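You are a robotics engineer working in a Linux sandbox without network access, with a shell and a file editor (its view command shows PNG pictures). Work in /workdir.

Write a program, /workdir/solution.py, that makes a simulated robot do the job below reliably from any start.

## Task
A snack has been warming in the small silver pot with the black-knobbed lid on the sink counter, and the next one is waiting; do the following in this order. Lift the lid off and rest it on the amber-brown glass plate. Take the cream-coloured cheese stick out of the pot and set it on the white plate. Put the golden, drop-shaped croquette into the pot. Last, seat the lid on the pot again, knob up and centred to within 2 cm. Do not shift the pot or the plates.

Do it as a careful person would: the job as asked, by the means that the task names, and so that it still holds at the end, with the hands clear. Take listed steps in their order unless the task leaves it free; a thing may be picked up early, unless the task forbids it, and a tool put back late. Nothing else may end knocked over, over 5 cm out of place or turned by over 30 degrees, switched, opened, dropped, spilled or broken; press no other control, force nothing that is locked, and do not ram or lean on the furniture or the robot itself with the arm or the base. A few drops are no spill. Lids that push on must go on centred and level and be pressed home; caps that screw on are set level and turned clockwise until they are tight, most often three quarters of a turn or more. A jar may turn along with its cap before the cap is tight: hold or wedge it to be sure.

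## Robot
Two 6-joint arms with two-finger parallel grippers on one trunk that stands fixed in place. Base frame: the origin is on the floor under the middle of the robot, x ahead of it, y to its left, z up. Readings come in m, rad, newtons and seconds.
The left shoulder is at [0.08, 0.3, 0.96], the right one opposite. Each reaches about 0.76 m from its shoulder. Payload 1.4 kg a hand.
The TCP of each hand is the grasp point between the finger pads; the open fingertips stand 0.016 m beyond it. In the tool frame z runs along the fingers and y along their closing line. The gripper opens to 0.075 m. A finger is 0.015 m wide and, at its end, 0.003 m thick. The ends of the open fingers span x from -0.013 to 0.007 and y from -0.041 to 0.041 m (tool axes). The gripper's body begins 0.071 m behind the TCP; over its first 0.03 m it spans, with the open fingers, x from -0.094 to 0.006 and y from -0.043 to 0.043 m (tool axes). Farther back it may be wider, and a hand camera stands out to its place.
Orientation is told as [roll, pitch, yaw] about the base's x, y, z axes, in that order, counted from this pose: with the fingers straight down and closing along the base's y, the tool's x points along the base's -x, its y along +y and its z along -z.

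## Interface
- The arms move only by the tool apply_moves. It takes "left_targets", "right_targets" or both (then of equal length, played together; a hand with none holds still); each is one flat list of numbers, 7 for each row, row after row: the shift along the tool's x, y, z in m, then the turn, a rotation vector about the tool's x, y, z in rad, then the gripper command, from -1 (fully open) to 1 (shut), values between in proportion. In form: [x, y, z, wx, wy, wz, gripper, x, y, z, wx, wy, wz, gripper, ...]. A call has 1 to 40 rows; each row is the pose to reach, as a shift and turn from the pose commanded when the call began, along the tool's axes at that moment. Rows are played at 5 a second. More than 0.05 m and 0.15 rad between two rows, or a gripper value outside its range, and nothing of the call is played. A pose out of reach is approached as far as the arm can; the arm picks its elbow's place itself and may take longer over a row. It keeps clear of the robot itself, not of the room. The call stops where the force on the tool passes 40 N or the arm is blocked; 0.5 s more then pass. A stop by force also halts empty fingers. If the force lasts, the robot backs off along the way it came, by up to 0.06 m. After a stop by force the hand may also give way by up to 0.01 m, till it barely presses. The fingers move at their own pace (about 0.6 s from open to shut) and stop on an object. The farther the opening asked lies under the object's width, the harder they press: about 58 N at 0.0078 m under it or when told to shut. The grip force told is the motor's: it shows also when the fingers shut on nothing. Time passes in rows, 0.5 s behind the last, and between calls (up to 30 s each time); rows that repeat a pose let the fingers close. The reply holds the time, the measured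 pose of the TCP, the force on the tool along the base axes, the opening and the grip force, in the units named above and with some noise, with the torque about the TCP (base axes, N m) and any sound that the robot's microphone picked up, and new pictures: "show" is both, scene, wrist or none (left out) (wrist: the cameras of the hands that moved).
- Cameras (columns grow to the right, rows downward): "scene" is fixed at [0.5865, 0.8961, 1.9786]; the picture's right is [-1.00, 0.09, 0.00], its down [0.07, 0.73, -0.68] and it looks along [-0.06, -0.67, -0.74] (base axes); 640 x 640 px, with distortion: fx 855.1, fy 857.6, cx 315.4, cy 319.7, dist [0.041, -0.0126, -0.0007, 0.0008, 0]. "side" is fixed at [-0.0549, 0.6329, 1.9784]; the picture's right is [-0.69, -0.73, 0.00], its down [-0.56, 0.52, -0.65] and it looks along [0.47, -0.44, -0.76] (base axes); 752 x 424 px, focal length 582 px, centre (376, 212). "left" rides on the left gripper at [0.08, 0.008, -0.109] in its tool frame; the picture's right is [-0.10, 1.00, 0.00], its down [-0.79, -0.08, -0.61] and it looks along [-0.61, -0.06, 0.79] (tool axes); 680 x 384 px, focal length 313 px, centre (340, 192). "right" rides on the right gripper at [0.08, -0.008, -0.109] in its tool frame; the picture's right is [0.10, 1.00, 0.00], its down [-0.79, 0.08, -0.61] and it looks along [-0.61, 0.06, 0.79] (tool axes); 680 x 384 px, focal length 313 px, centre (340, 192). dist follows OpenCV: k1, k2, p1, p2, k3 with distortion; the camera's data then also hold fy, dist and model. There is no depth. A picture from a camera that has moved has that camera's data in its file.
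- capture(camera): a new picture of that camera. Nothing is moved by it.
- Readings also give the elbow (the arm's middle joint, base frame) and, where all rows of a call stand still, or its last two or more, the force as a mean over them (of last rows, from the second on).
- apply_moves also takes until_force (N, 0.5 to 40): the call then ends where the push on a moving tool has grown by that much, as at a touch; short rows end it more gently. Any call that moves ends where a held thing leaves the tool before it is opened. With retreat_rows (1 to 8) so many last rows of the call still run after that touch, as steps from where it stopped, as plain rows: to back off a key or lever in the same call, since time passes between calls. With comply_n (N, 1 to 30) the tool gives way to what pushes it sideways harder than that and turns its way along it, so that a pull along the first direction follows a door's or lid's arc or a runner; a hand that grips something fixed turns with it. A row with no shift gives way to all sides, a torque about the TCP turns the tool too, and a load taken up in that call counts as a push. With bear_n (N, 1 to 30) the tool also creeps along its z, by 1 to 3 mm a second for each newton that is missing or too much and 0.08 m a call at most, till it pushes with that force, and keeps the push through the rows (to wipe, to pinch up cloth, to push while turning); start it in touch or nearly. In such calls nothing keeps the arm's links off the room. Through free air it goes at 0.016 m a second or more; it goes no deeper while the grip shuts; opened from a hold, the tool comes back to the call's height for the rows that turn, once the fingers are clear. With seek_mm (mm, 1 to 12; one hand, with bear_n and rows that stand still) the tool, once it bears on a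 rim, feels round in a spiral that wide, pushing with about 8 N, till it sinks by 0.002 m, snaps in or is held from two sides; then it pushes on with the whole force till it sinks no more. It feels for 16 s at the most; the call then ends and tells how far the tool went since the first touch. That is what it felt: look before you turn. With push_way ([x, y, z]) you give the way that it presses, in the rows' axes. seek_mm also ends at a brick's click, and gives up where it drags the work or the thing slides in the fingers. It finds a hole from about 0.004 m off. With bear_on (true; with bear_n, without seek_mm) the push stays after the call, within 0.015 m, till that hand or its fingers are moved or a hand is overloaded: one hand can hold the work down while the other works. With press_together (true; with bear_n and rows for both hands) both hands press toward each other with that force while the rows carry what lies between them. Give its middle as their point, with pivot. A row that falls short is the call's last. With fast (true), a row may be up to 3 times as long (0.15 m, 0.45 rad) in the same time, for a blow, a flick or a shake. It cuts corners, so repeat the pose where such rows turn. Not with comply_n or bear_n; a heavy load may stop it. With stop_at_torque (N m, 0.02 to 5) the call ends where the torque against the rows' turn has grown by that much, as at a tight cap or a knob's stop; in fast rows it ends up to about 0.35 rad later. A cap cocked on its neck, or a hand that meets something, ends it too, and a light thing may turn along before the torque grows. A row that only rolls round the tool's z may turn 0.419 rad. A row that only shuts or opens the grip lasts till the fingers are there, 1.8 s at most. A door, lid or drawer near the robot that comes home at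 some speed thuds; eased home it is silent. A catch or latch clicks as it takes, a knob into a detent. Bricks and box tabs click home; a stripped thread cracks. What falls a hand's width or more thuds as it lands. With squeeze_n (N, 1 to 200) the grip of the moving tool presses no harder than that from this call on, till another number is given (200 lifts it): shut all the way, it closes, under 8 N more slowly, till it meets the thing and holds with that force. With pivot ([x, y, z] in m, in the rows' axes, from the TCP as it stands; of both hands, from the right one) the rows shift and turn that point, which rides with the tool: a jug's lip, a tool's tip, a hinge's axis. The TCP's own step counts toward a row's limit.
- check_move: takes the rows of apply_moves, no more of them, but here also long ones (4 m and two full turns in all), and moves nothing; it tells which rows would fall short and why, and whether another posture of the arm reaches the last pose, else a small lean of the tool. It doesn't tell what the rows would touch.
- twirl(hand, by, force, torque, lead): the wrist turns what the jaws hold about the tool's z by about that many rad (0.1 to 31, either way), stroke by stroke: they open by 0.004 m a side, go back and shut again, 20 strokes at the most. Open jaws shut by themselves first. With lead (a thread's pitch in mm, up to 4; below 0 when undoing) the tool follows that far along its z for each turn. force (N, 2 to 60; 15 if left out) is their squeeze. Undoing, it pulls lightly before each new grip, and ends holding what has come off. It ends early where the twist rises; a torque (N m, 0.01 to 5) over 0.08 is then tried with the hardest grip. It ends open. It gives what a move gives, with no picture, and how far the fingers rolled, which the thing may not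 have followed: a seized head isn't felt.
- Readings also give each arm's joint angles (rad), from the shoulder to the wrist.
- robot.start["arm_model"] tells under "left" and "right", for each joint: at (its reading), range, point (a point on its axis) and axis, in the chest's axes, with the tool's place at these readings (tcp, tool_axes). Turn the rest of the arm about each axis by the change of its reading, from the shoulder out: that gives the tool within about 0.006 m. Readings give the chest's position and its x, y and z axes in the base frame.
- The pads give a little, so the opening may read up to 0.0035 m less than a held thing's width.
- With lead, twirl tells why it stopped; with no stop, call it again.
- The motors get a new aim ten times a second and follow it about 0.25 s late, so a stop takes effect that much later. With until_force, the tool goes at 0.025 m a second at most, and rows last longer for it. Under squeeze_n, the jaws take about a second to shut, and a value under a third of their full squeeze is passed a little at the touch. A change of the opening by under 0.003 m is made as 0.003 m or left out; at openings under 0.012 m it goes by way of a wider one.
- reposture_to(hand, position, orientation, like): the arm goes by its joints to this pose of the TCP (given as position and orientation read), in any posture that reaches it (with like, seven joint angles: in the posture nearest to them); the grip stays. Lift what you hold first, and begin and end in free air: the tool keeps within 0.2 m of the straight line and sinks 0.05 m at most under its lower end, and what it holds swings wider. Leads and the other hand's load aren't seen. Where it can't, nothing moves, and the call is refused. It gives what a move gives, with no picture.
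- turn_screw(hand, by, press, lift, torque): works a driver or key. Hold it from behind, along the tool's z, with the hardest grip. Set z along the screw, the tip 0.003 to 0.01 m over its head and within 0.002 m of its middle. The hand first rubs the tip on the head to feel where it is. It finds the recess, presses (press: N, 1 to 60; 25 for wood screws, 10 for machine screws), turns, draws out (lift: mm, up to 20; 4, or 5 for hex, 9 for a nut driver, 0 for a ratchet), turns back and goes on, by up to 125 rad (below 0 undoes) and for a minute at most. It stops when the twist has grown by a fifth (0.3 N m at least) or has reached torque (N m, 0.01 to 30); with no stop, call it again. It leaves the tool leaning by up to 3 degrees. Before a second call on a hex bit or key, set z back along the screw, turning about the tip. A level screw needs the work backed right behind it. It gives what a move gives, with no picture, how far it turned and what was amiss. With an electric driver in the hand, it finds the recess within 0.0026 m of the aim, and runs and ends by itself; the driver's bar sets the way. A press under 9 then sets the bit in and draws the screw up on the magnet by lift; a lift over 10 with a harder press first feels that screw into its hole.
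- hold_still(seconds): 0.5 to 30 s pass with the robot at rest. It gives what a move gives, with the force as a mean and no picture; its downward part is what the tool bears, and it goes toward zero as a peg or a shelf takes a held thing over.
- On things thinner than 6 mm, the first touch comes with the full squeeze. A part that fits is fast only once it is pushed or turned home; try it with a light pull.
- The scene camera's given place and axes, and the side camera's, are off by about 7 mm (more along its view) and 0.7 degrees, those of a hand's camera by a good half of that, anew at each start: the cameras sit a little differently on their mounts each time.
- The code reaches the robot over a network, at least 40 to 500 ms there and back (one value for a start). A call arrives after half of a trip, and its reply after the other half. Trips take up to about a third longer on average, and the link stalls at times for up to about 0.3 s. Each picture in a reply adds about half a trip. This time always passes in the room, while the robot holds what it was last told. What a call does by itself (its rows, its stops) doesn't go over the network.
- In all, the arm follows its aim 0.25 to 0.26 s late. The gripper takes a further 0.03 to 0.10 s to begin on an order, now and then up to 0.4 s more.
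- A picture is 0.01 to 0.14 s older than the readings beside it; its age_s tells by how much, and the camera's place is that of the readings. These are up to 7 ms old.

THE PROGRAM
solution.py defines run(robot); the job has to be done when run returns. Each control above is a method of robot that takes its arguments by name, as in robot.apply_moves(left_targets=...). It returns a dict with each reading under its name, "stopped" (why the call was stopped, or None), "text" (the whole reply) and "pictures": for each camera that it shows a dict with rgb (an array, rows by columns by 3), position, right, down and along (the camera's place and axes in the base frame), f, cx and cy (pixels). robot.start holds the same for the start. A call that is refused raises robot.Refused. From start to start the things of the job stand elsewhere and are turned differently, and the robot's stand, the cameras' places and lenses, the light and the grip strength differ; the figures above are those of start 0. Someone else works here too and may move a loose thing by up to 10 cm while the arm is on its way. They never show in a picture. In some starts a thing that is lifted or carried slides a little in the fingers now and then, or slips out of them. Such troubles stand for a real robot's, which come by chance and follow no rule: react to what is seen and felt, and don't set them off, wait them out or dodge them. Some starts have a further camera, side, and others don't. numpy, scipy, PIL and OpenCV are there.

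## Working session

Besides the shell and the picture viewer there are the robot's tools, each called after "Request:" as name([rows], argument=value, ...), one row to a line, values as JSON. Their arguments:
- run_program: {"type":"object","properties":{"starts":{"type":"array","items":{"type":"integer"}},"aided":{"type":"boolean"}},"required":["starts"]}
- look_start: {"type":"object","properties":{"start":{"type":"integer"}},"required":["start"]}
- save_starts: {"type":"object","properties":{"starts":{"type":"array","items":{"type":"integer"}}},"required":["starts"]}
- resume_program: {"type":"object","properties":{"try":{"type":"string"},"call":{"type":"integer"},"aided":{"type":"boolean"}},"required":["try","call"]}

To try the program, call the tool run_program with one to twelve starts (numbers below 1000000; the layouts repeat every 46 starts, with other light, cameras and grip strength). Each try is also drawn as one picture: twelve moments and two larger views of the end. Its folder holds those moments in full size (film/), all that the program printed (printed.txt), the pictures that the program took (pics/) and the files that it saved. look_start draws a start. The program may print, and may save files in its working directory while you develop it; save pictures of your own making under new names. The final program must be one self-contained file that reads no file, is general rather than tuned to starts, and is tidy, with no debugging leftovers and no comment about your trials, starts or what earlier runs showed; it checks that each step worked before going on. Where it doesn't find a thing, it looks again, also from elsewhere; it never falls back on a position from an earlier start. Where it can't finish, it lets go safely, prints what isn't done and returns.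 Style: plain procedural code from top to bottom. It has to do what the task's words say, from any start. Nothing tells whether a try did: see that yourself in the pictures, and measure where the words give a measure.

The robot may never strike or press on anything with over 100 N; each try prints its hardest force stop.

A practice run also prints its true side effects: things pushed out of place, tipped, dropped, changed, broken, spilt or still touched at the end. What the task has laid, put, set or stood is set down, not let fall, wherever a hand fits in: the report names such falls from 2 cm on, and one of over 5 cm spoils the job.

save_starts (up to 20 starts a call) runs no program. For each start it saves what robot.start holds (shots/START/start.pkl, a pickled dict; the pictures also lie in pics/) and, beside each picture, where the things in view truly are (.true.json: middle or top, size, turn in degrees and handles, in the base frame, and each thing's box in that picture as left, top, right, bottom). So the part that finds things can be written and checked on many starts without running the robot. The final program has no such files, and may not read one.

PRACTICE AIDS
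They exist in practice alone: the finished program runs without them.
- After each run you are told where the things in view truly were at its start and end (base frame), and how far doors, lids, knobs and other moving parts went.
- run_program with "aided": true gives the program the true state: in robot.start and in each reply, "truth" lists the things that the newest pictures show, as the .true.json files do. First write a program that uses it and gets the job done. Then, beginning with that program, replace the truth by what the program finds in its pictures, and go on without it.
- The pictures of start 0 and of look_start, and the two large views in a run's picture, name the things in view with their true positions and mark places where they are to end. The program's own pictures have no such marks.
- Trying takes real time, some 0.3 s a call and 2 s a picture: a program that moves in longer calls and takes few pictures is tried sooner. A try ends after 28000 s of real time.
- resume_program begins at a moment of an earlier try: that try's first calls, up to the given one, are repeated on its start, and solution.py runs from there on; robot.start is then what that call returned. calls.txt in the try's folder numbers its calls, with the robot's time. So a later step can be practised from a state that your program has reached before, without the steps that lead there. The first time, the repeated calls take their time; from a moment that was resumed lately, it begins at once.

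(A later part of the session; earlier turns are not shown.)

```bash
cd /workdir && cat src/0*.py src/10_geometry.py src/20_shapes.py
```

```text
"""Swap the snacks in the small pot.

The lid goes onto the amber plate, the cheese stick onto the white plate, the croquette into the pot and
the lid back onto the pot. All these things are round about an axis, so each is found by fitting the
outline of its profile to the edges in a picture. The fixed cameras tell roughly where a thing is; the
camera of the working hand measures it just before it is handled and checks the result afterwards.

Lengths are in metres, except in the tables of shapes, which are in millimetres.
"""
from types import SimpleNamespace as Record

import cv2
import numpy as np
from scipy.spatial.transform import Rotation, Slerp

# ---------------------------------------------------------------------------------------------- geometry

UP = np.array([0.0, 0.0, 1.0])


def length(vector):
    return np.linalg.norm(vector, axis=-1)


def unit(vector):
    return vector / np.maximum(length(vector), 1e-12)[..., None]


def level(heading):
    """Horizontal direction(s) for heading(s) about the vertical."""
    return np.stack([np.cos(heading), np.sin(heading), np.zeros_like(heading)], -1)


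def turn(rotation_vector):
    return Rotation.from_rotvec(rotation_vector).as_matrix()


def turn_vector(matrix):
    return Rotation.from_matrix(matrix).as_rotvec()


def angle_between(first, second):
    return np.arctan2(length(np.cross(first, second)), np.sum(first * second, -1))


def turn_onto(start, end):
    """The shortest rotation(s) taking one direction to another."""
    return turn(unit(np.cross(start, end)) * angle_between(start, end)[..., None])


def frame_on(axis):
    """A rotation whose z is the given axis."""
    x = unit(np.cross([0, 1, 0] if abs(axis[1]) < 0.9 else [1, 0, 0], axis))
    return np.column_stack([x, np.cross(axis, x), axis])


def combinations(*ranges):
    return [grid.ravel() for grid in np.meshgrid(*ranges, indexing="ij")]


def revolve(profile, count=48):
    """Rings of points for a profile of (radius, height) pairs in millimetres."""
    circle = level(np.linspace(0, 2 * np.pi, count, endpoint=False))
    return np.concatenate([radius * circle + height * UP for radius, height in profile]) / 1000


# ------------------------------------------------------------------------------------------------ things

COUNTER = 0.92

# Pictures are read as (log brightness, log red/green, log green/blue), each against the picture's own grey.
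COLOURS = {
    "black": ((-9, -0.25, -0.25), (-0.45, 0.25, 0.25)),
    "silver": ((-0.9, -0.2, -0.2), (9, 0.2, 0.24)),
    "white": ((-0.25, -0.1, -0.02), (9, 0.16, 0.26)),
    "amber": ((-9, 0.16, 0.1), (0.4, 0.9, 1.0)),
    "gold": ((-0.9, 0.06, 0.42), (9, 0.45, 1.1)),
    "cream": ((-0.8, -0.08, 0.2), (9, 0.16, 0.55)),
    "shaded cream": ((-9, -0.1, 0.06), (9, 0.22, 0.6)),
}
# How the inside of an outline differs from the outside.
ANY_EDGE, DARKER, YELLOWER, REDDER = (0, 0, 0), (-1, 0, 0), (0.2, -0.3, 1), (0, 1, 1)

HANDLE = np.array([(70, 27, 60), (84, 27, 63), (97, 26, 65), (103, 18, 66), (104, 6, 66)]) / 1000
HANDLE_MIDDLE, HANDLE_HALF_SIZE = np.array([(84, 0, 63), (24, 32, 8)]) / 1000


def part(cloud, samples, colour=None, contrast=ANY_EDGE, band=(-999, 999), facing=None):
    """A convex piece of a thing. Its outline counts within the band of heights, that of a face while it is on top."""
    return Record(cloud=cloud, samples=samples, colour=colour, contrast=contrast, band=np.array(band) / 1000,
                  facing=facing)


def distance_table(section):
    """Signed distance to a solid of revolution, by millimetres of height (from -150) and radius."""
    solid = np.zeros((300, 200), np.uint8)
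    cv2.fillPoly(solid, [np.int32(np.round(section) + [0, 150])], 1)
    outside, inside = (cv2.distanceTransform(mask, cv2.DIST_L2, 5) for mask in (1 - solid, solid))
    return (outside - inside) / 1000


def new_thing(name, height, parts, section, slack, **details):
    """Height is that of the thing's origin while it is known; slack is how far a fit may turn it about its axes."""
    return Record(name=name, height=height, parts=parts, distances=distance_table(section), skin=revolve(section, 12),
                  slack=np.array(slack), centre=None, axes=np.eye(3), **details)


def new_lid():
    dome = [(74, 2), (74, 4), (55, 9), (35, 13), (10, 16)]
    stem = [(7.5, 16), (7.5, 29)]
    knob = [(10.5, 29), (16, 35), (15.5, 41)]
    parts = [part(revolve(dome), 70, "silver"), part(revolve(knob), 30, "black", DARKER),
             part(revolve(stem), 12, None, DARKER, (0, 26))]
    return new_thing("lid", COUNTER + 0.0845, parts, [(0, -6), (64, -6), (64, 2)] + dome + stem + knob + [(0, 41)],
                     (0.1, 0.1, 0.001), grips=[0.036], width=0.032, square=False, squeeze=40, footprint=0.064,
                     tilt_costs=[(0, 0), (4, 4), (10, 99)])


def new_pot():
    wall = [(63, 0), (67, 5), (68, 70)]
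    parts = [part(revolve(wall), 80, band=(-1, 69)), part(revolve([(70, 74)]), 60)]
    return new_thing("pot", COUNTER, parts, [(0, 0)] + wall + [(70, 75), (66, 75), (65, 4), (0, 4)],
                     (0.04, 0.04, 0.001), floor=[(60, 4), (61, 67)], brim=0.075, leeway=0.032,
                     falls=[0, 0.005, 0.01, 0.015, 0.025], heading=0.0, handle_votes=0.0)


def new_stick():
    quarters = turn(np.outer(np.arange(4) * np.pi / 2, UP))
    side = np.array([(x, y, z) for x, y in ((15, -15), (16, -12.5), (16, 12.5), (15, 15)) for z in (-37.5, 37.5)]) / 1000
    bar = np.vstack(side @ quarters)
    parts = [part(bar, 70, "shaded cream"), part(bar[bar[:, 2] > 0], 24, "cream", facing=UP)]
    parts += [part(side @ quarter, 30, "cream", facing=quarter[0]) for quarter in quarters]
    return new_thing("cheese stick", COUNTER + 0.0415, parts,
                     [(0, -37.5), (16, -37.5), (16, -12), (16, 12), (16, 37.5), (0, 37.5)], (0.03, 0.03, 0.25),
                     grips=[0.018, 0.025, 0.031, 0, -0.015], width=0.032, square=True, squeeze=5, footprint=0.018,
                     tilt_costs=[(0, 0), (6, 3), (12, 99), (75, 99), (84, 4), (90, 2), (96, 4), (105, 99)])


def new_croquette():
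    drop = [(12, -18), (19, -12), (22, -3), (20.5, 6), (3, 38)]
    return new_thing("croquette", COUNTER + 0.018, [part(revolve(drop), 50, "gold", YELLOWER)],
                     [(0, -18)] + drop + [(0, 38)], (0.05, 0.05, 0.001), grips=[0.0, 0.004], width=0.044, square=False,
                     squeeze=5, footprint=0.018, tilt_costs=[(0, 0), (20, 1), (90, 2), (180, 6)])


def new_plate(name, radius, height, rim):
    floor = [(0, -15), (0.55 * radius, -15), (radius, 0)]
    return new_thing(name, height, [rim], floor + [(radius + 2, 0), (0.6 * radius, -22), (0, -22)], (0.04, 0.04, 0.001),
                     floor=floor, brim=0.0, leeway=0.04, falls=[0, 0.004])


def new_things():
    return Record(
        lid=new_lid(), pot=new_pot(), stick=new_stick(), croquette=new_croquette(),
        amber=new_plate("amber plate", 90, COUNTER + 0.022, part(revolve([(52, -21), (90, 0)]), 70, "amber", REDDER)),
        white=new_plate("white plate", 78, COUNTER + 0.025, part(revolve([(78, 0)]), 70, "white")))

cat: 'src/0*.py': No such file or directory
```

```bash
cd /workdir && cat src/30_vision.py src/40_arms.py
```

```text
# ------------------------------------------------------------------------------------------------ vision

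def new_view(picture):
    """A picture with its camera; `free` is zero where something is known to stand in the way."""
    red, green, blue = np.log(cv2.GaussianBlur(np.float32(picture["rgb"]), (0, 0), 0.7) + 6).transpose(2, 0, 1)
    light = (red + green + blue) / 3
    light -= np.percentile(light, 70)
    hues = np.dstack([red - green, green - blue])
    hues -= np.percentile(hues[light > -0.3], 25, axis=0)
    return Record(image=np.float32(np.dstack([light, hues])),
                  free=np.ones(light.shape, np.float32),
                  origin=np.array(picture["position"], float),
                  axes=Rotation.from_matrix([picture["right"], picture["down"], picture["along"]]).as_matrix(),
                  focal=np.array([picture["f"], picture.get("fy", picture["f"])]),
                  middle=np.array([picture["cx"], picture["cy"]]) - 0.5,
                  distortion=picture.get("dist"))


def project(view, points):
    local = (points - view.origin) @ view.axes.T
    depth = np.maximum(local[..., 2], 0.01)
    x, y = local[..., 0] / depth, local[..., 1] / depth
    if view.distortion is not None:
        k1, k2, p1, p2, k3 = view.distortion
        square = np.minimum(x * x + y * y, 1)
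        gain = 1 + square * (k1 + square * (k2 + square * k3))
        x, y = (x * gain + 2 * p1 * x * y + p2 * (square + 2 * x * x),
                y * gain + 2 * p2 * x * y + p1 * (square + 2 * y * y))
    return np.stack([x, y], -1) * view.focal + view.middle


def sample(image, pixels):
    return cv2.remap(image, np.float32(pixels), None, cv2.INTER_LINEAR, borderMode=cv2.BORDER_CONSTANT)


def silhouette(view, clouds):
    """The pixels covered by convex clouds of points."""
    covered = np.zeros(view.free.shape, np.uint8)
    for cloud in clouds:
        cv2.fillConvexPoly(covered, cv2.convexHull(np.int32(project(view, cloud).round())), 1)
    return covered


def without(view, covered, border=2):
    """The view with these pixels left out."""
    covered = cv2.dilate(covered, np.ones((2 * border + 1,) * 2, np.uint8))
    return Record(**{**vars(view), "free": view.free * (covered == 0)})


def outline(view, piece, centre, axes):
    """Evenly spaced points of a part's outline, relative to the centre, and their normals in the picture."""
    cloud = piece.cloud @ axes.T
    pixels = project(view, centre + cloud)
    hull = cv2.convexHull(np.float32(pixels), returnPoints=False)[:, 0]
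    after = np.append(hull[1:], hull[0])
    sides = pixels[after] - pixels[hull]
    spans = length(sides) + 1e-9
    ends = np.cumsum(spans)
    stops = (np.arange(piece.samples) + 0.5) / piece.samples * ends[-1]
    side = np.searchsorted(ends, stops)
    back = ((ends[side] - stops) / spans[side])[:, None]
    points = back * cloud[hull[side]] + (1 - back) * cloud[after[side]]
    counted = (points @ axes[:, 2] > piece.band[0]) & (points @ axes[:, 2] < piece.band[1])
    return points[counted], (sides[:, ::-1] * [1, -1] / spans[:, None])[side[counted]]


def outlines(view, parts, centre, axes):
    """Each part that shows in this pose, with its outline."""
    for piece in parts:
        if piece.facing is not None:
            normal = axes @ piece.facing
            if normal[2] < 0.65 or normal @ unit(view.origin - centre - axes @ piece.cloud[0]) < 0.1:
                continue
        points, normals = outline(view, piece, centre, axes)
        if len(points):
            yield piece, points, normals


def colour_share(view, colour, rings):
    """For each outline in the picture, the share of its inside that has the colour."""
    if colour is None:
        return 1.0
    middle = rings.mean(1, keepdims=True)
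    pixels = middle + (rings - middle) * np.resize([0.8, 0.6, 0.35], rings.shape[1])[:, None]
    low, high = np.array(COLOURS[colour])
    values, free = sample(view.image, pixels), sample(view.free, pixels)
    miss = length((values - np.clip(values, low, high)) / [0.25, 0.07, 0.07])
    return (np.exp(-miss ** 2) * free).sum(1) / np.maximum(free.sum(1), 0.2 * free.shape[1])


def edge_field(view, contrast, blur):
    """Smoothed directions of the picture's edges; with ANY_EDGE their angles are doubled to drop the sign."""
    across, down = (cv2.Sobel(view.image, cv2.CV_32F, *order) / 8 for order in ((1, 0), (0, 1)))
    free = view.free[..., None]
    if contrast == ANY_EDGE:
        weights = np.float32([1, 2, 2])
        terms = (across ** 2 - down ** 2, 2 * across * down, across ** 2 + down ** 2)
        tensor = cv2.GaussianBlur(np.dstack([term @ weights for term in terms]), (0, 0), 0.8)
        tensor = cv2.GaussianBlur(tensor / (tensor[..., 2:] + 0.03 ** 2) * free, (0, 0), blur)
        return np.float32(tensor[..., :2] / (tensor[..., 2:] + 0.35 / blur))
    weights = np.float32(contrast)
    slope = cv2.GaussianBlur(np.dstack([across @ weights, down @ weights]) * free, (0, 0), blur)
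    return np.float32(-slope / np.hypot(length(slope), 0.1 / blur)[..., None])


def rough_scores(view, fields, parts, centre, axes, shifts, turns):
    """How well the shape matches when it is shifted and turned a little in each of many ways."""
    agreement, count, tint = np.zeros(len(shifts)), 1e-9, 1.0
    for piece, points, normals in outlines(view, parts, centre, axes):
        pixels = project(view, centre + shifts[:, None] + points @ turns.transpose(0, 2, 1))
        if piece.contrast == ANY_EDGE:
            normals = np.column_stack([normals[:, 0] ** 2 - normals[:, 1] ** 2, 2 * normals.prod(1)])
        agreement += (sample(fields[piece.contrast], pixels) * normals).sum((1, 2))
        count += 0.7 * sample(view.free, pixels).sum(1) + 0.3 * len(points)
        tint *= colour_share(view, piece.colour, pixels[:, ::2])
    return agreement / count * tint


def scan(view, fields, parts, near, spread, stances, step):
    """Rough matches, best first, within a horizontal and a vertical spread around a place."""
    cell = 16 * step
    rows, columns = view.free.shape
    u, v, distance = combinations(np.arange(0, columns + cell / 2, cell), np.arange(-cell, rows + cell / 2, cell),
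                                  length(near - view.origin) * 1.06 ** np.arange(-16, 17))
    rays = np.column_stack([(np.column_stack([u, v]) - view.middle) / view.focal, np.ones(len(u))])
    anchors = view.origin + distance[:, None] * unit(rays @ view.axes)
    offsets = np.column_stack(combinations(*[np.arange(-7.5, 8) * step] * 2)) / view.focal @ view.axes[:2]

    def within(points, margin):
        away = points - near
        return (length(away[:, :2]) < spread[0] + margin) & (abs(away[:, 2]) < spread[1] + margin)

    matches = []
    for anchor in anchors[within(anchors, 0.7 * distance * cell / view.focal[0])]:
        depth = (anchor - view.origin) @ view.axes[2]
        shifts = depth * offsets[within(anchor + depth * offsets, 0.02 * depth)]
        for axes in stances if len(shifts) else ():
            scores = rough_scores(view, fields, parts, anchor, axes, shifts, np.eye(3)[None])
            matches.append(Record(score=scores.max(), centre=anchor + shifts[scores.argmax()], axes=axes))
    return sorted(matches, key=lambda match: -match.score)


def home_in(view, fields, parts, match, size, slack):
    """Improve a rough match by drawing ever closer variations of its place and stance."""
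    sight = match.centre - view.origin
    shifts = frame_on(unit(sight)).T * [[0.12 * size], [0.12 * size], [0.06 * length(sight)]]
    turns = (match.axes * slack).T
    random = np.random.default_rng(0)
    mean, covariance, centre, axes = np.zeros(6), np.eye(6), match.centre, match.axes
    for _ in range(6):
        drawn = random.multivariate_normal(mean, covariance, 300)
        change = drawn - mean
        scores = rough_scores(view, fields, parts, centre, axes, change[:, :3] @ shifts, turn(change[:, 3:] @ turns))
        best = drawn[np.argsort(-scores * np.exp(-0.02 * length(drawn[:, 3:]) ** 2))[:20]]
        mean, covariance = best[:8].mean(0), np.cov(best.T) + 0.1 * covariance
        centre, axes = match.centre + mean[:3] @ shifts, turn(mean[3:] @ turns) @ match.axes
    return centre, axes


def nearest_edges(view, pixels, normals, contrast, reach):
    """For each point of an outline: the offset of the best edge along its normal, and that edge's quality."""
    steps = np.arange(-np.ceil(reach) - 2, np.ceil(reach) + 3)
    lines = pixels[:, None] + steps[:, None] * normals[:, None]
    tangents = (normals[:, ::-1] * [1, -1])[:, None]
    before, middle, after = (sample(view.image, lines + shift * tangents) for shift in (-1.5, 0, 1.5))
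    values = (before + middle + after) / 3
    across, along = (values[:, :-2] - values[:, 2:]) / 2, (before - after)[:, 2:-2] / 3
    if contrast == ANY_EDGE:
        across, along = length(across * [1, 1.5, 1.5]), length(along * [1, 1.5, 1.5])
    else:
        across, along = np.maximum(across @ contrast, 0), along @ contrast
    free = sample(view.free, lines) > 0.99
    free = free[:, :-4] & free[:, 4:]
    inner, strength, outer, steps = across[:, :-2], across[:, 1:-1], across[:, 2:], steps[2:-2]
    power = strength ** 2
    quality = power / (power + 0.03 ** 2) * power / (power + 2 * along ** 2 + 1e-9)
    quality *= (strength >= inner) & (strength > outer) & free
    best = np.arange(len(pixels)), np.argmax(quality * strength ** 0.3 * np.exp(-(steps / reach) ** 2), 1)
    fraction = np.clip(0.5 * (inner - outer) / np.minimum(inner - 2 * strength + outer, -1e-6), -0.5, 0.5)
    return (steps + fraction)[best], quality[best], free[:, len(steps) // 2]


def fit(view, parts, centre, axes, stance, slack, reaches):
    """Pull the shape's outline onto the picture's edges; the score tells how much of it is borne out."""
    stiffness = np.append([0.02] * 3, slack / 2) ** -2.0
    for reach in reaches:
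        traced, tint = [], 1.0
        for piece, points, normals in outlines(view, parts, centre, axes):
            pixels = project(view, centre + points)
            traced.append((points, normals, pixels, *nearest_edges(view, pixels, normals, piece.contrast, reach)))
            tint *= np.mean(colour_share(view, piece.colour, pixels[None]))
        if not traced:
            return Record(centre=centre, axes=axes, score=0.0)
        points, normals, pixels, offsets, quality, visible = map(np.concatenate, zip(*traced))
        slopes = np.column_stack([((project(view, centre + points + 1e-4 * motion) - pixels) * normals).sum(1) / 1e-4
                                  for motion in (*np.eye(3), *np.cross(axes.T[:, None], points))])
        pull = stiffness * np.append(np.zeros(3), turn_vector(axes.T @ stance))
        change = np.zeros(6)
        for scale in np.maximum(reach / np.array([1, 2, 3]), 0.6):
            weighted = slopes.T * quality / (1 + ((offsets - slopes @ change) / scale) ** 2) ** 2
            change = np.linalg.solve(weighted @ slopes + np.diag(stiffness), weighted @ offsets + pull)
        centre, axes = centre + change[:3], axes @ turn(change[3:])
    borne_out = quality * visible * np.exp(-((offsets - slopes @ change) / 1.3) ** 2)
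    return Record(centre=centre, axes=axes, tint=tint, score=tint * borne_out.sum() / max(visible.sum(), 0.35 * len(visible)))


def find(view, parts, near, spread, stances, slack):
    """The best fit of a shape around a place, turned by about the slack at most from one of the stances."""
    size = max(abs(piece.cloud[:, :2]).max() for piece in parts)
    step = float(np.clip(size / length(near - view.origin) * view.focal[0] / 20, 1.5, 5))
    fields = {contrast: edge_field(view, contrast, step) for contrast in {piece.contrast for piece in parts}}
    fits, tried = [Record(centre=near, axes=stances[0], score=0.0)], []
    for match in scan(view, fields, parts, near, spread, stances, step):
        pixel = project(view, match.centre)
        if sum(length(pixel - other) < 4 * step for other in tried) < 3:
            tried.append(pixel)
            centre, axes = home_in(view, fields, parts, match, size, slack)
            fits.append(fit(view, parts, centre, axes, match.axes, slack, (step + 1.5, 3, 2, 1.5)))
        if len(tried) == 6:
            break
    return max(fits, key=lambda found: found.score)


# -------------------------------------------------------------------------------------------------- arms

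OPEN, GRASP_ROOM, RELEASE_ROOM = 0.075, 0.02, 0.01
# The point of the tool that is brought to the middle of what it grips.
PINCH = np.array([-0.001, 0.0, 0.006])
RESTING_PLACE, RESTING_PITCH = np.array([0.2, 0.0, 0.14]), 0.55
FINGERS_DOWN = np.diag([-1.0, 1.0, -1.0])
SHOULDER_OFFSET, UPPER_ARM, FOREARM, WRIST_LINK, ELBOW_OFFSET = 0.02, 0.264, 0.2523, 0.0738, 0.2401
WRIST_TO_TCP = np.array([0.0438, 0.0, 0.1666])
LONGEST_SPAN = 0.511
# The hand truly stands turned against its readings by a small twist about this point of the tool.
TWIST_PIVOT = np.array([0.066, 0.0, -0.11])
# Along a finger: the tool's z, the x of its back and its thickness. Its front lies at x = 6.
FINGER = np.array([(-60, -58, 27), (-35, -40, 18), (-9, -25, 7.7), (8, -13, 4.3), (16.8, -5, 2.7)])


def hand_axes(heading, pitch):
    """Tool axes with the fingers swung forward from straight down by the pitch, closing horizontally."""
    return turn(np.multiply.outer(heading, UP)) @ turn(np.multiply.outer(pitch, [0, -1, 0])) @ FINGERS_DOWN


def twisted(position, axes, twist):
    turned = axes @ turn(twist)
    return position + (axes - turned) @ TWIST_PIVOT, turned


def true_pose(arm):
    return twisted(*arm.reading, arm.twist)


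def bearing(arm, point):
    return np.arctan2(point[1] - arm.base[1], point[0] - arm.base[0])


def take_readings(arm, reply):
    arm.reading = (np.array(reply[arm.side + "_position"], float),
                   Rotation.from_euler("xyz", reply[arm.side + "_orientation"]).as_matrix() @ FINGERS_DOWN)
    arm.gap = reply[arm.side + "_finger_gap"]


def new_arm(start, side):
    arm = Record(side=side, base=np.array([0.06, 0.3 if side == "left" else -0.3, 0.96]), opening=OPEN, load=None,
                 twist=np.zeros(3), twist_doubt=np.diag(np.radians([1.5, 4.0, 1.5]) ** 2), mounts=[], parked=False)
    take_readings(arm, start)
    position, axes = arm.command = arm.goal = arm.reading
    view = new_view(start["pictures"][side])
    arm.lens_origin, arm.lens_axes = (view.origin - position) @ axes, view.axes @ axes
    return arm


def spare_reach(arm, positions, axes):
    """How much farther the arm could stretch in each pose; negative where it cannot take the pose."""
    positions, axes = twisted(positions, axes, -arm.twist)
    wrist = positions - axes @ WRIST_TO_TCP - arm.base
    outward, fingers = unit(wrist * [1, 1, 0]), axes[..., 2]
    pitch = np.arctan2((fingers * outward).sum(-1), -fingers[..., 2])
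    ahead = length(wrist[..., :2]) - SHOULDER_OFFSET - WRIST_LINK * np.sin(pitch)
    above = wrist[..., 2] + WRIST_LINK * np.cos(pitch)
    span = np.hypot(ahead, above)
    elbow = np.arccos(np.clip((span ** 2 - UPPER_ARM ** 2 - FOREARM ** 2) / (2 * UPPER_ARM * FOREARM), -1, 1))
    shoulder = np.arctan2(ahead, above) - np.arctan2(FOREARM * np.sin(elbow), UPPER_ARM + FOREARM * np.cos(elbow))
    wrist_bend = np.pi - pitch - shoulder - elbow - ELBOW_OFFSET
    wrist_swing = (fingers * np.cross(UP, outward)).sum(-1)
    roll = angle_between(-np.cos(pitch)[..., None] * outward - np.sin(pitch)[..., None] * UP, axes[..., 0])
    allowed = (elbow < 2.7) & (shoulder > -1.4) & (abs(wrist_bend) < 1.48) & (abs(wrist_swing) < 0.9) & (roll < 1.98)
    return np.where(allowed, LONGEST_SPAN - span, -1.0)


def leaned_into_reach(arm, positions, axes):
    """The same tool axes, swung outward just as far as each position needs."""
    hinges = np.cross(unit((positions - arm.base) * [1, 1, 0]), UP)
    leaned, pending = axes.copy(), np.arange(len(axes))
    for angle in np.radians(np.arange(0, 60)):
        trial = turn(angle * hinges[pending]) @ axes[pending]
        reached = spare_reach(arm, positions[pending], trial) > 0.003
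        leaned[pending[reached]] = trial[reached]
        pending = pending[~reached]
        if not len(pending):
            break
    return leaned


def play(job, arm, positions, axes, **options):
    """Send one row for each pose. Raises RuntimeError if the move is cut short."""
    for first in range(0, len(positions), 40):
        origin, frame = arm.command
        places, turns = positions[first:first + 40], axes[first:first + 40]
        rows = np.column_stack([(places - origin) @ frame, turn_vector(frame.T @ turns),
                                np.full(len(places), 1 - 2 * arm.opening / OPEN)])
        reply = job.robot.apply_moves(**{arm.side + "_targets": rows.ravel().tolist()}, **options)
        take_readings(arm, reply)
        arm.command = places[-1], turns[-1]
        if reply["stopped"] or "out of reach" in reply["text"]:
            arm.command = arm.goal = arm.reading
            raise RuntimeError(f"the {arm.side} hand stopped short: {reply['stopped'] or 'out of reach'}")


def follow(job, arm, positions, axes, pace):
    """Move smoothly through true poses, by at most `pace` a row."""
    positions, axes = twisted(np.array(positions), np.array(axes), -arm.twist)
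    arm.goal, arm.parked = (positions[-1], axes[-1]), False
    positions, turns = np.vstack([arm.command[0], positions]), Rotation.from_matrix([arm.command[1], *axes])
    legs = np.maximum(length(np.diff(positions, axis=0)) / pace, (turns[:-1].inv() * turns[1:]).magnitude() / 0.11)
    marks = np.append(0, np.cumsum(legs + 1e-6))
    share = np.linspace(0, 1, int(1.5 * marks[-1]) + 3)[1:]
    stops = np.minimum(share ** 2 * (3 - 2 * share), 1) * marks[-1]
    play(job, arm, np.column_stack([np.interp(stops, marks, values) for values in positions.T]),
         Slerp(marks, turns)(stops).as_matrix())


def settle(job, arm, tolerance=0.0012):
    """The soft joints come to rest short of their command: lead it on until the readings are at the goal."""
    for _ in range(5):
        miss, askew = arm.goal[0] - arm.reading[0], turn_vector(arm.goal[1] @ arm.reading[1].T)
        position, axes = arm.command[0] + 0.8 * miss, turn(0.6 * askew) @ arm.command[1]
        if length(miss) < tolerance or length(position - arm.goal[0]) > 0.02:
            return
        play(job, arm, np.array([position]), np.array([axes]))


def set_opening(job, arm, opening, rows=3, **options):
    arm.opening = opening
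    play(job, arm, np.array([arm.command[0]] * rows), np.array([arm.command[1]] * rows), **options)
```

```bash
cd /workdir && cat src/50_planning.py src/60_looking.py
```

```text
# ---------------------------------------------------------------------------------------------- planning

def distance_to(thing, points):
    offsets = points - thing.centre
    height = offsets @ thing.axis
    radius = np.sqrt(np.maximum((offsets ** 2).sum(-1) - height ** 2, 0))
    return thing.distances[np.clip(np.int32(1000 * height + 150.5), 0, 299), np.clip(np.int32(1000 * radius), 0, 199)]


def distance_to_handles(pot, points):
    beyond = abs(abs((points - pot.centre) @ turn(pot.heading * UP)) - HANDLE_MIDDLE) - HANDLE_HALF_SIZE
    return length(np.maximum(beyond, 0))


def finger_edges(gap, heights):
    """Points on the three long edges of each finger, in the tool's frame."""
    back, thickness = (np.interp(heights, FINGER[:, 0], FINGER[:, column]) for column in (1, 2))
    front, inside = np.full(len(heights), 6), np.full(len(heights), 500 * gap)
    edges = np.vstack([np.column_stack([x, y, heights])
                       for x, y in ((front, inside), (front, inside + thickness), (back, inside))]) / 1000
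    return [edges, edges * [1, -1, 1]]


def hand_spheres(arm, gap):
    """Centres and radii of spheres that stand for the fingers, the hand's front, and the camera on its stalk."""
    camera = arm.lens_origin - 0.006 * arm.lens_axes[2]
    groups = [(np.vstack(finger_edges(gap, np.linspace(-60, 16.8, 14))), 0.0),
              (np.column_stack(combinations([-0.012], [-0.03, 0, 0.03], np.arange(-0.22, -0.07, 0.02))), 0.02),
              (np.linspace(camera * [0, 1, 1], camera, 6), 0.008), (camera[None], 0.018)]
    return np.vstack([centres for centres, _ in groups]), np.concatenate([[r] * len(centres) for centres, r in groups])


def clearance(job, arm, positions, axes, gap, carried=None, cargo=np.zeros((0, 3))):
    """For each pose, the least distance from the hand and its cargo points to the counter and the things on it."""
    centres, radii = hand_spheres(arm, gap)
    points = positions[:, None] + np.vstack([centres, cargo]) @ axes.transpose(0, 2, 1)
    points[:, :len(centres), 2] += 0.004 * (centres[:, 2] > -0.01)  # the fingertips may come close to a floor
    room = points[..., 2] - COUNTER
    for thing in vars(job.things).values():
        if thing.centre is not None and thing is not carried:
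            room = np.minimum(room, distance_to(thing, points))
            if thing is job.things.pot:
                room = np.minimum(room, distance_to_handles(thing, points))
    return (room - np.append(radii, np.zeros(len(cargo)))).min(1)


def cheapest_pose(job, arm, positions, axes, costs, gap, carried=None, limit=30.0):
    """The pose that best combines its own cost, room to spare and an easy stretch; None if none is under the limit."""
    spare = spare_reach(arm, positions, axes)
    costs = np.where(spare > 0, costs + (np.maximum(0.016 - spare, 0) / 0.01) ** 2, np.inf)
    order, best = np.argsort(costs), None
    for first in range(0, len(order), 100):
        batch = order[first:first + 100]
        batch = batch[costs[batch] < limit]
        if not len(batch):
            break
        room = clearance(job, arm, positions[batch], axes[batch], gap, carried)
        totals = np.where(room > 0.002, costs[batch] + (np.maximum(0.012 - room, 0) / 0.004) ** 2, np.inf)
        if totals.min() < limit:
            limit, index = totals.min(), batch[totals.argmin()]
            best = Record(position=positions[index], axes=axes[index], cost=limit)
    return best


def grasp_options(job, arm, thing):
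    """For each pitch and each place along the thing, the best grasp that closes across its axis."""
    swerves = np.radians(np.arange(-48, 49, 6))
    for rank, grip_at in enumerate(thing.grips):
        lever = abs(grip_at) * length(thing.axis[:2])
        for pitch in np.radians(np.arange(12, 90, 4)):
            unrolled = hand_axes(bearing(arm, thing.centre) + swerves, pitch)
            fingers = unrolled[..., 2]
            closing = unit(np.cross(thing.axis, fingers))
            closing *= np.where((closing * unrolled[..., 1]).sum(1) < 0, -1, 1)[:, None]
            costs = ((swerves / 0.4) ** 2 + ((pitch - 0.5) / 0.8) ** 2 + angle_between(closing, unrolled[..., 1]) ** 2
                     + 0.3 * rank + 60 * lever)
            axes = np.stack([np.cross(closing, fingers), closing, fingers], -1)
            positions = thing.centre + grip_at * thing.axis - axes @ PINCH
            grasp = cheapest_pose(job, arm, positions, axes, costs, thing.width + GRASP_ROOM)
            if grasp:
                yield Record(arm=arm, grip_at=grip_at, **vars(grasp))


def load_of(thing, position, axes):
    """The thing as it lies in the frame of a tool with this pose."""
    return Record(thing=thing, centre=(thing.centre - position) @ axes, axis=thing.axis @ axes)


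def plan_placing(job, arm, load, target, limit=30.0):
    """The best pose of the hand in which its load just rests on the target."""
    thing, outward = load.thing, bearing(arm, target.centre)
    swerves, pitches = combinations(np.radians(np.arange(-40, 41, 8)), np.radians(np.arange(10, 90, 5)))
    free = hand_axes(outward + swerves, pitches)
    pointing = free @ load.axis
    middling = np.isclose(pitches, np.radians(45))
    axes = np.concatenate([(turn_onto(pointing, UP) @ free)[middling], free,
                           turn_onto(pointing, unit(pointing * [1, 1, 0])) @ free])
    costs = (np.concatenate([swerves[middling], swerves, swerves]) / 0.4) ** 2
    costs += np.interp(np.degrees(angle_between(axes @ load.axis, UP)), *np.transpose(thing.tilt_costs))
    axes, costs = axes[costs < limit], costs[costs < limit]
    steps = np.linspace(-target.leeway, target.leeway, 9)
    spots = np.column_stack(combinations(steps, steps, target.falls)) if thing.small else np.zeros((1, 3))
    spots = spots[length(spots[:, :2]) <= target.leeway] @ turn(outward * UP).T
    skins = (thing.skin @ frame_on(load.axis).T) @ axes.transpose(0, 2, 1) + spots[:, None, None] * [1, 1, 0]
    floor = np.interp(1000 * length(skins[..., :2]), *np.transpose(target.floor)) / 1000
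    centres = target.centre + spots[:, None] + (floor - skins[..., 2]).max(-1)[..., None] * UP
    return cheapest_pose(job, arm, (centres - axes @ load.centre).reshape(-1, 3), np.tile(axes, (len(spots), 1, 1)),
                         (costs + length(spots / [0.028, 0.028, 0.008])[:, None] ** 2).ravel(), thing.width + RELEASE_ROOM, thing, limit)


def plan_grasp(job, arms, thing, target):
    """The grasp that serves best both to take the thing and to set it down on the target."""
    best, limit = None, 30.0
    for grasp in sorted((grasp for arm in arms for grasp in grasp_options(job, arm, thing)), key=lambda g: g.cost):
        if grasp.cost < limit:
            placing = plan_placing(job, grasp.arm, load_of(thing, grasp.position, grasp.axes), target, limit - grasp.cost)
            if placing:
                best, limit = grasp, grasp.cost + placing.cost
    if best is None:
        raise RuntimeError(f"no way to take the {thing.name} to the {target.name}")
    return best


def travel(job, arm, position, axes):
    """Go to a pose along a straight track, rising over whatever stands in the way of the hand or its load."""
    start, start_axes = twisted(*arm.goal, arm.twist)
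    count = int(max(length(position - start) / 0.015, length(turn_vector(start_axes.T @ axes)) / 0.1)) + 2
    line = np.linspace(start, position, count)
    turns = Slerp([0, 1], Rotation.from_matrix([start_axes, axes]))(np.linspace(0, 1, count)).as_matrix()
    index, lift = combinations(np.arange(count), np.arange(0, 0.2, 0.01))
    raised = line[index] + lift[:, None] * UP
    cargo = (arm.load.thing, arm.load.centre + arm.load.thing.skin @ frame_on(arm.load.axis).T) if arm.load else ()
    room = clearance(job, arm, raised, leaned_into_reach(arm, raised, turns[index]), arm.gap, *cargo).reshape(count, -1)
    wanted = np.minimum.reduce([np.full(count, 0.022), room[0, 0] - 0.003 + 0.4 * length(line - start),
                                room[-1, 0] - 0.003 + 0.4 * length(line - position)])
    lifts = ((room < wanted[:, None]) * (lift.reshape(count, -1) + 0.01)).max(1)
    lifts = (lifts - np.maximum(length((line[:, None] - line)[..., :2]) - 0.03, 0)).max(1)
    raised = line + lifts[:, None] * UP
    follow(job, arm, [*raised, position], [*leaned_into_reach(arm, raised, turns), axes], 0.025 if arm.load else 0.04)


def shift_straight(job, arm, position, axes):
    """Go slowly along a straight line, with the fingers swung outward only where the reach demands it."""
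    line = np.linspace(twisted(*arm.goal, arm.twist)[0], position, 7)[1:]
    follow(job, arm, line, [*leaned_into_reach(arm, line[:-1], np.array([axes] * 5)), axes], 0.012)


def reachable_pose(arm, position, axes):
    return position, leaned_into_reach(arm, position[None], axes[None])[0]


def viewpoint(job, arm, point, distance, slope, swerve=0.0):
    """A free pose from which the hand's camera sees the point from about this distance and downward slope."""
    distances, slopes = combinations(distance + np.arange(-0.04, 0.6, 0.02), np.radians(np.arange(10, 76, 3)))
    heading = bearing(arm, point) + swerve
    lenses = point - distances[:, None] * (np.outer(np.cos(slopes), level(heading)) - np.outer(np.sin(slopes), UP))
    axes = hand_axes(heading, np.radians(66) - slopes)
    positions = lenses - axes @ arm.lens_origin
    usable = (spare_reach(arm, positions, axes) > 0.008) & (clearance(job, arm, positions, axes, OPEN) > 0.045)
    if not usable.any():
        raise RuntimeError(f"the {arm.side} hand finds no place to look from")
    best = np.where(usable, ((distances - distance) / 0.1) ** 2 + ((slopes - slope) / 0.2) ** 2, np.inf).argmin()
    return positions[best], axes[best]


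def raise_over_counter(job, arm):
    """Bring the hand up close to the body, clear of the counter's edge, and then to its resting place."""
    position = arm.reading[0]
    heading = bearing(arm, position)
    risen = arm.base + min(length((position - arm.base)[:2]), 0.3) * level(heading) + 0.09 * UP
    if position[2] < risen[2]:
        follow(job, arm, *zip(reachable_pose(arm, risen, hand_axes(heading, 0.3))), 0.04)
    follow(job, arm, [arm.base + RESTING_PLACE], [hand_axes(0.0, RESTING_PITCH)], 0.04)
    arm.parked = True


def park(job, arm):
    if not arm.parked:
        travel(job, arm, arm.base + RESTING_PLACE, hand_axes(0.0, RESTING_PITCH))
        arm.parked = True


# ----------------------------------------------------------------------------------------------- looking

def mount_error(arm, view):
    """Where the open fingertips appear against where they should: the camera sits off by the opposite."""
    if arm.gap > OPEN - 0.001 and sum(found.score > 0.7 for found in arm.mounts) < 3:
        tips = [Record(cloud=cloud, samples=70, colour="black", contrast=DARKER, band=(-0.0115, 1))
                for cloud in finger_edges(OPEN, np.array([16.8, 8, -9, -20]))]
        arm.mounts.append(find(view, tips, np.zeros(3), (0.012, 0.012), lean=0.002))
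    best = max([0.55] + [found.score for found in arm.mounts])
    return np.median([found.centre for found in arm.mounts if found.score > best - 0.1] or [np.zeros(3)], axis=0)


def hand_view(job, arm):
    """A new picture of the hand's camera, placed where that truly is, with the fingers left out."""
    view = new_view(job.robot.capture(camera=arm.side)["pictures"][arm.side])
    axes = view.axes.T @ arm.lens_axes
    arm.reading = view.origin - axes @ arm.lens_origin, axes
    view.origin, view.axes = arm.lens_origin, arm.lens_axes
    view.origin = arm.lens_origin - mount_error(arm, view)
    fingers = finger_edges(arm.gap, np.array([17, -9])) + finger_edges(arm.gap, np.array([-9, -60]))
    body = np.column_stack(combinations([0.006, -0.094], [-0.065, 0.065], [-0.059, -0.1]))
    view = without(view, silhouette(view, fingers + [body]))
    position, axes = true_pose(arm)
    view.origin, view.axes = position + axes @ view.origin, view.axes @ axes.T
    return view


def fixed_views(job):
    return [new_view(job.robot.capture(camera=name)["pictures"][name])
            for name in ("scene", "side") if name in job.robot.start["pictures"]]


def at_height(view, point, height):
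    """The point moved along its line of sight to this height."""
    return view.origin + (point - view.origin) * (height - view.origin[2]) / (point[2] - view.origin[2])


def learn_twist(arm, view, found, height):
    """Refine the hand's twist by the height at which a thing of known height appears, and correct the sighting."""
    position, axes = true_pose(arm)
    pivot = position + axes @ TWIST_PIVOT
    slope = np.cross(found.centre - pivot, UP) @ axes
    noise = 0.0025 ** 2 + (0.02 * (view.origin[2] - height)) ** 2
    arm.twist_doubt += np.radians(0.2) ** 2 * np.eye(3)
    variance = slope @ arm.twist_doubt @ slope + noise
    miss = height - found.centre[2]
    if miss ** 2 < 12 * variance:
        gain = arm.twist_doubt @ slope / variance
        arm.twist, arm.twist_doubt = arm.twist + gain * miss, arm.twist_doubt - np.outer(gain, gain) * variance
        correction = turn(axes @ gain * miss)
        found.centre, found.axis = pivot + correction @ (found.centre - pivot), correction @ found.axis
        view.origin, view.axes = pivot + correction @ (view.origin - pivot), view.axes @ correction.T


def note_handles(view, pot, centre):
    """Add this view's evidence on how the pot is turned: its handles are darker than what is beside them."""
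    headings = np.linspace(0, np.pi, 45, endpoint=False)
    bars = np.vstack([HANDLE * [x, y, 1] for x in (1, -1) for y in (1, -1)])
    pixels = project(view, centre + bars @ turn(np.outer(-headings, UP)))
    radius = 0.009 * view.focal[0] / length(centre - view.origin)
    light = view.image[..., 0].copy()
    ridges = cv2.morphologyEx(light, cv2.MORPH_BLACKHAT, np.ones((2 * int(radius) + 1,) * 2, np.uint8))
    pot.handle_votes = pot.handle_votes + np.minimum(sample(ridges * view.free, pixels), 0.7).mean(1)
    pot.heading = headings[pot.handle_votes.argmax()]


def past_pot_wall(view, pot):
    """The view without the pot's near wall, which hides part of what is inside."""
    wall = silhouette(view, [pot.centre + revolve([(67, 0), (70, 75)])])
    return without(view, wall & (1 - silhouette(view, [pot.centre + revolve([(66, 76), (70, 100)])])), 1)
```

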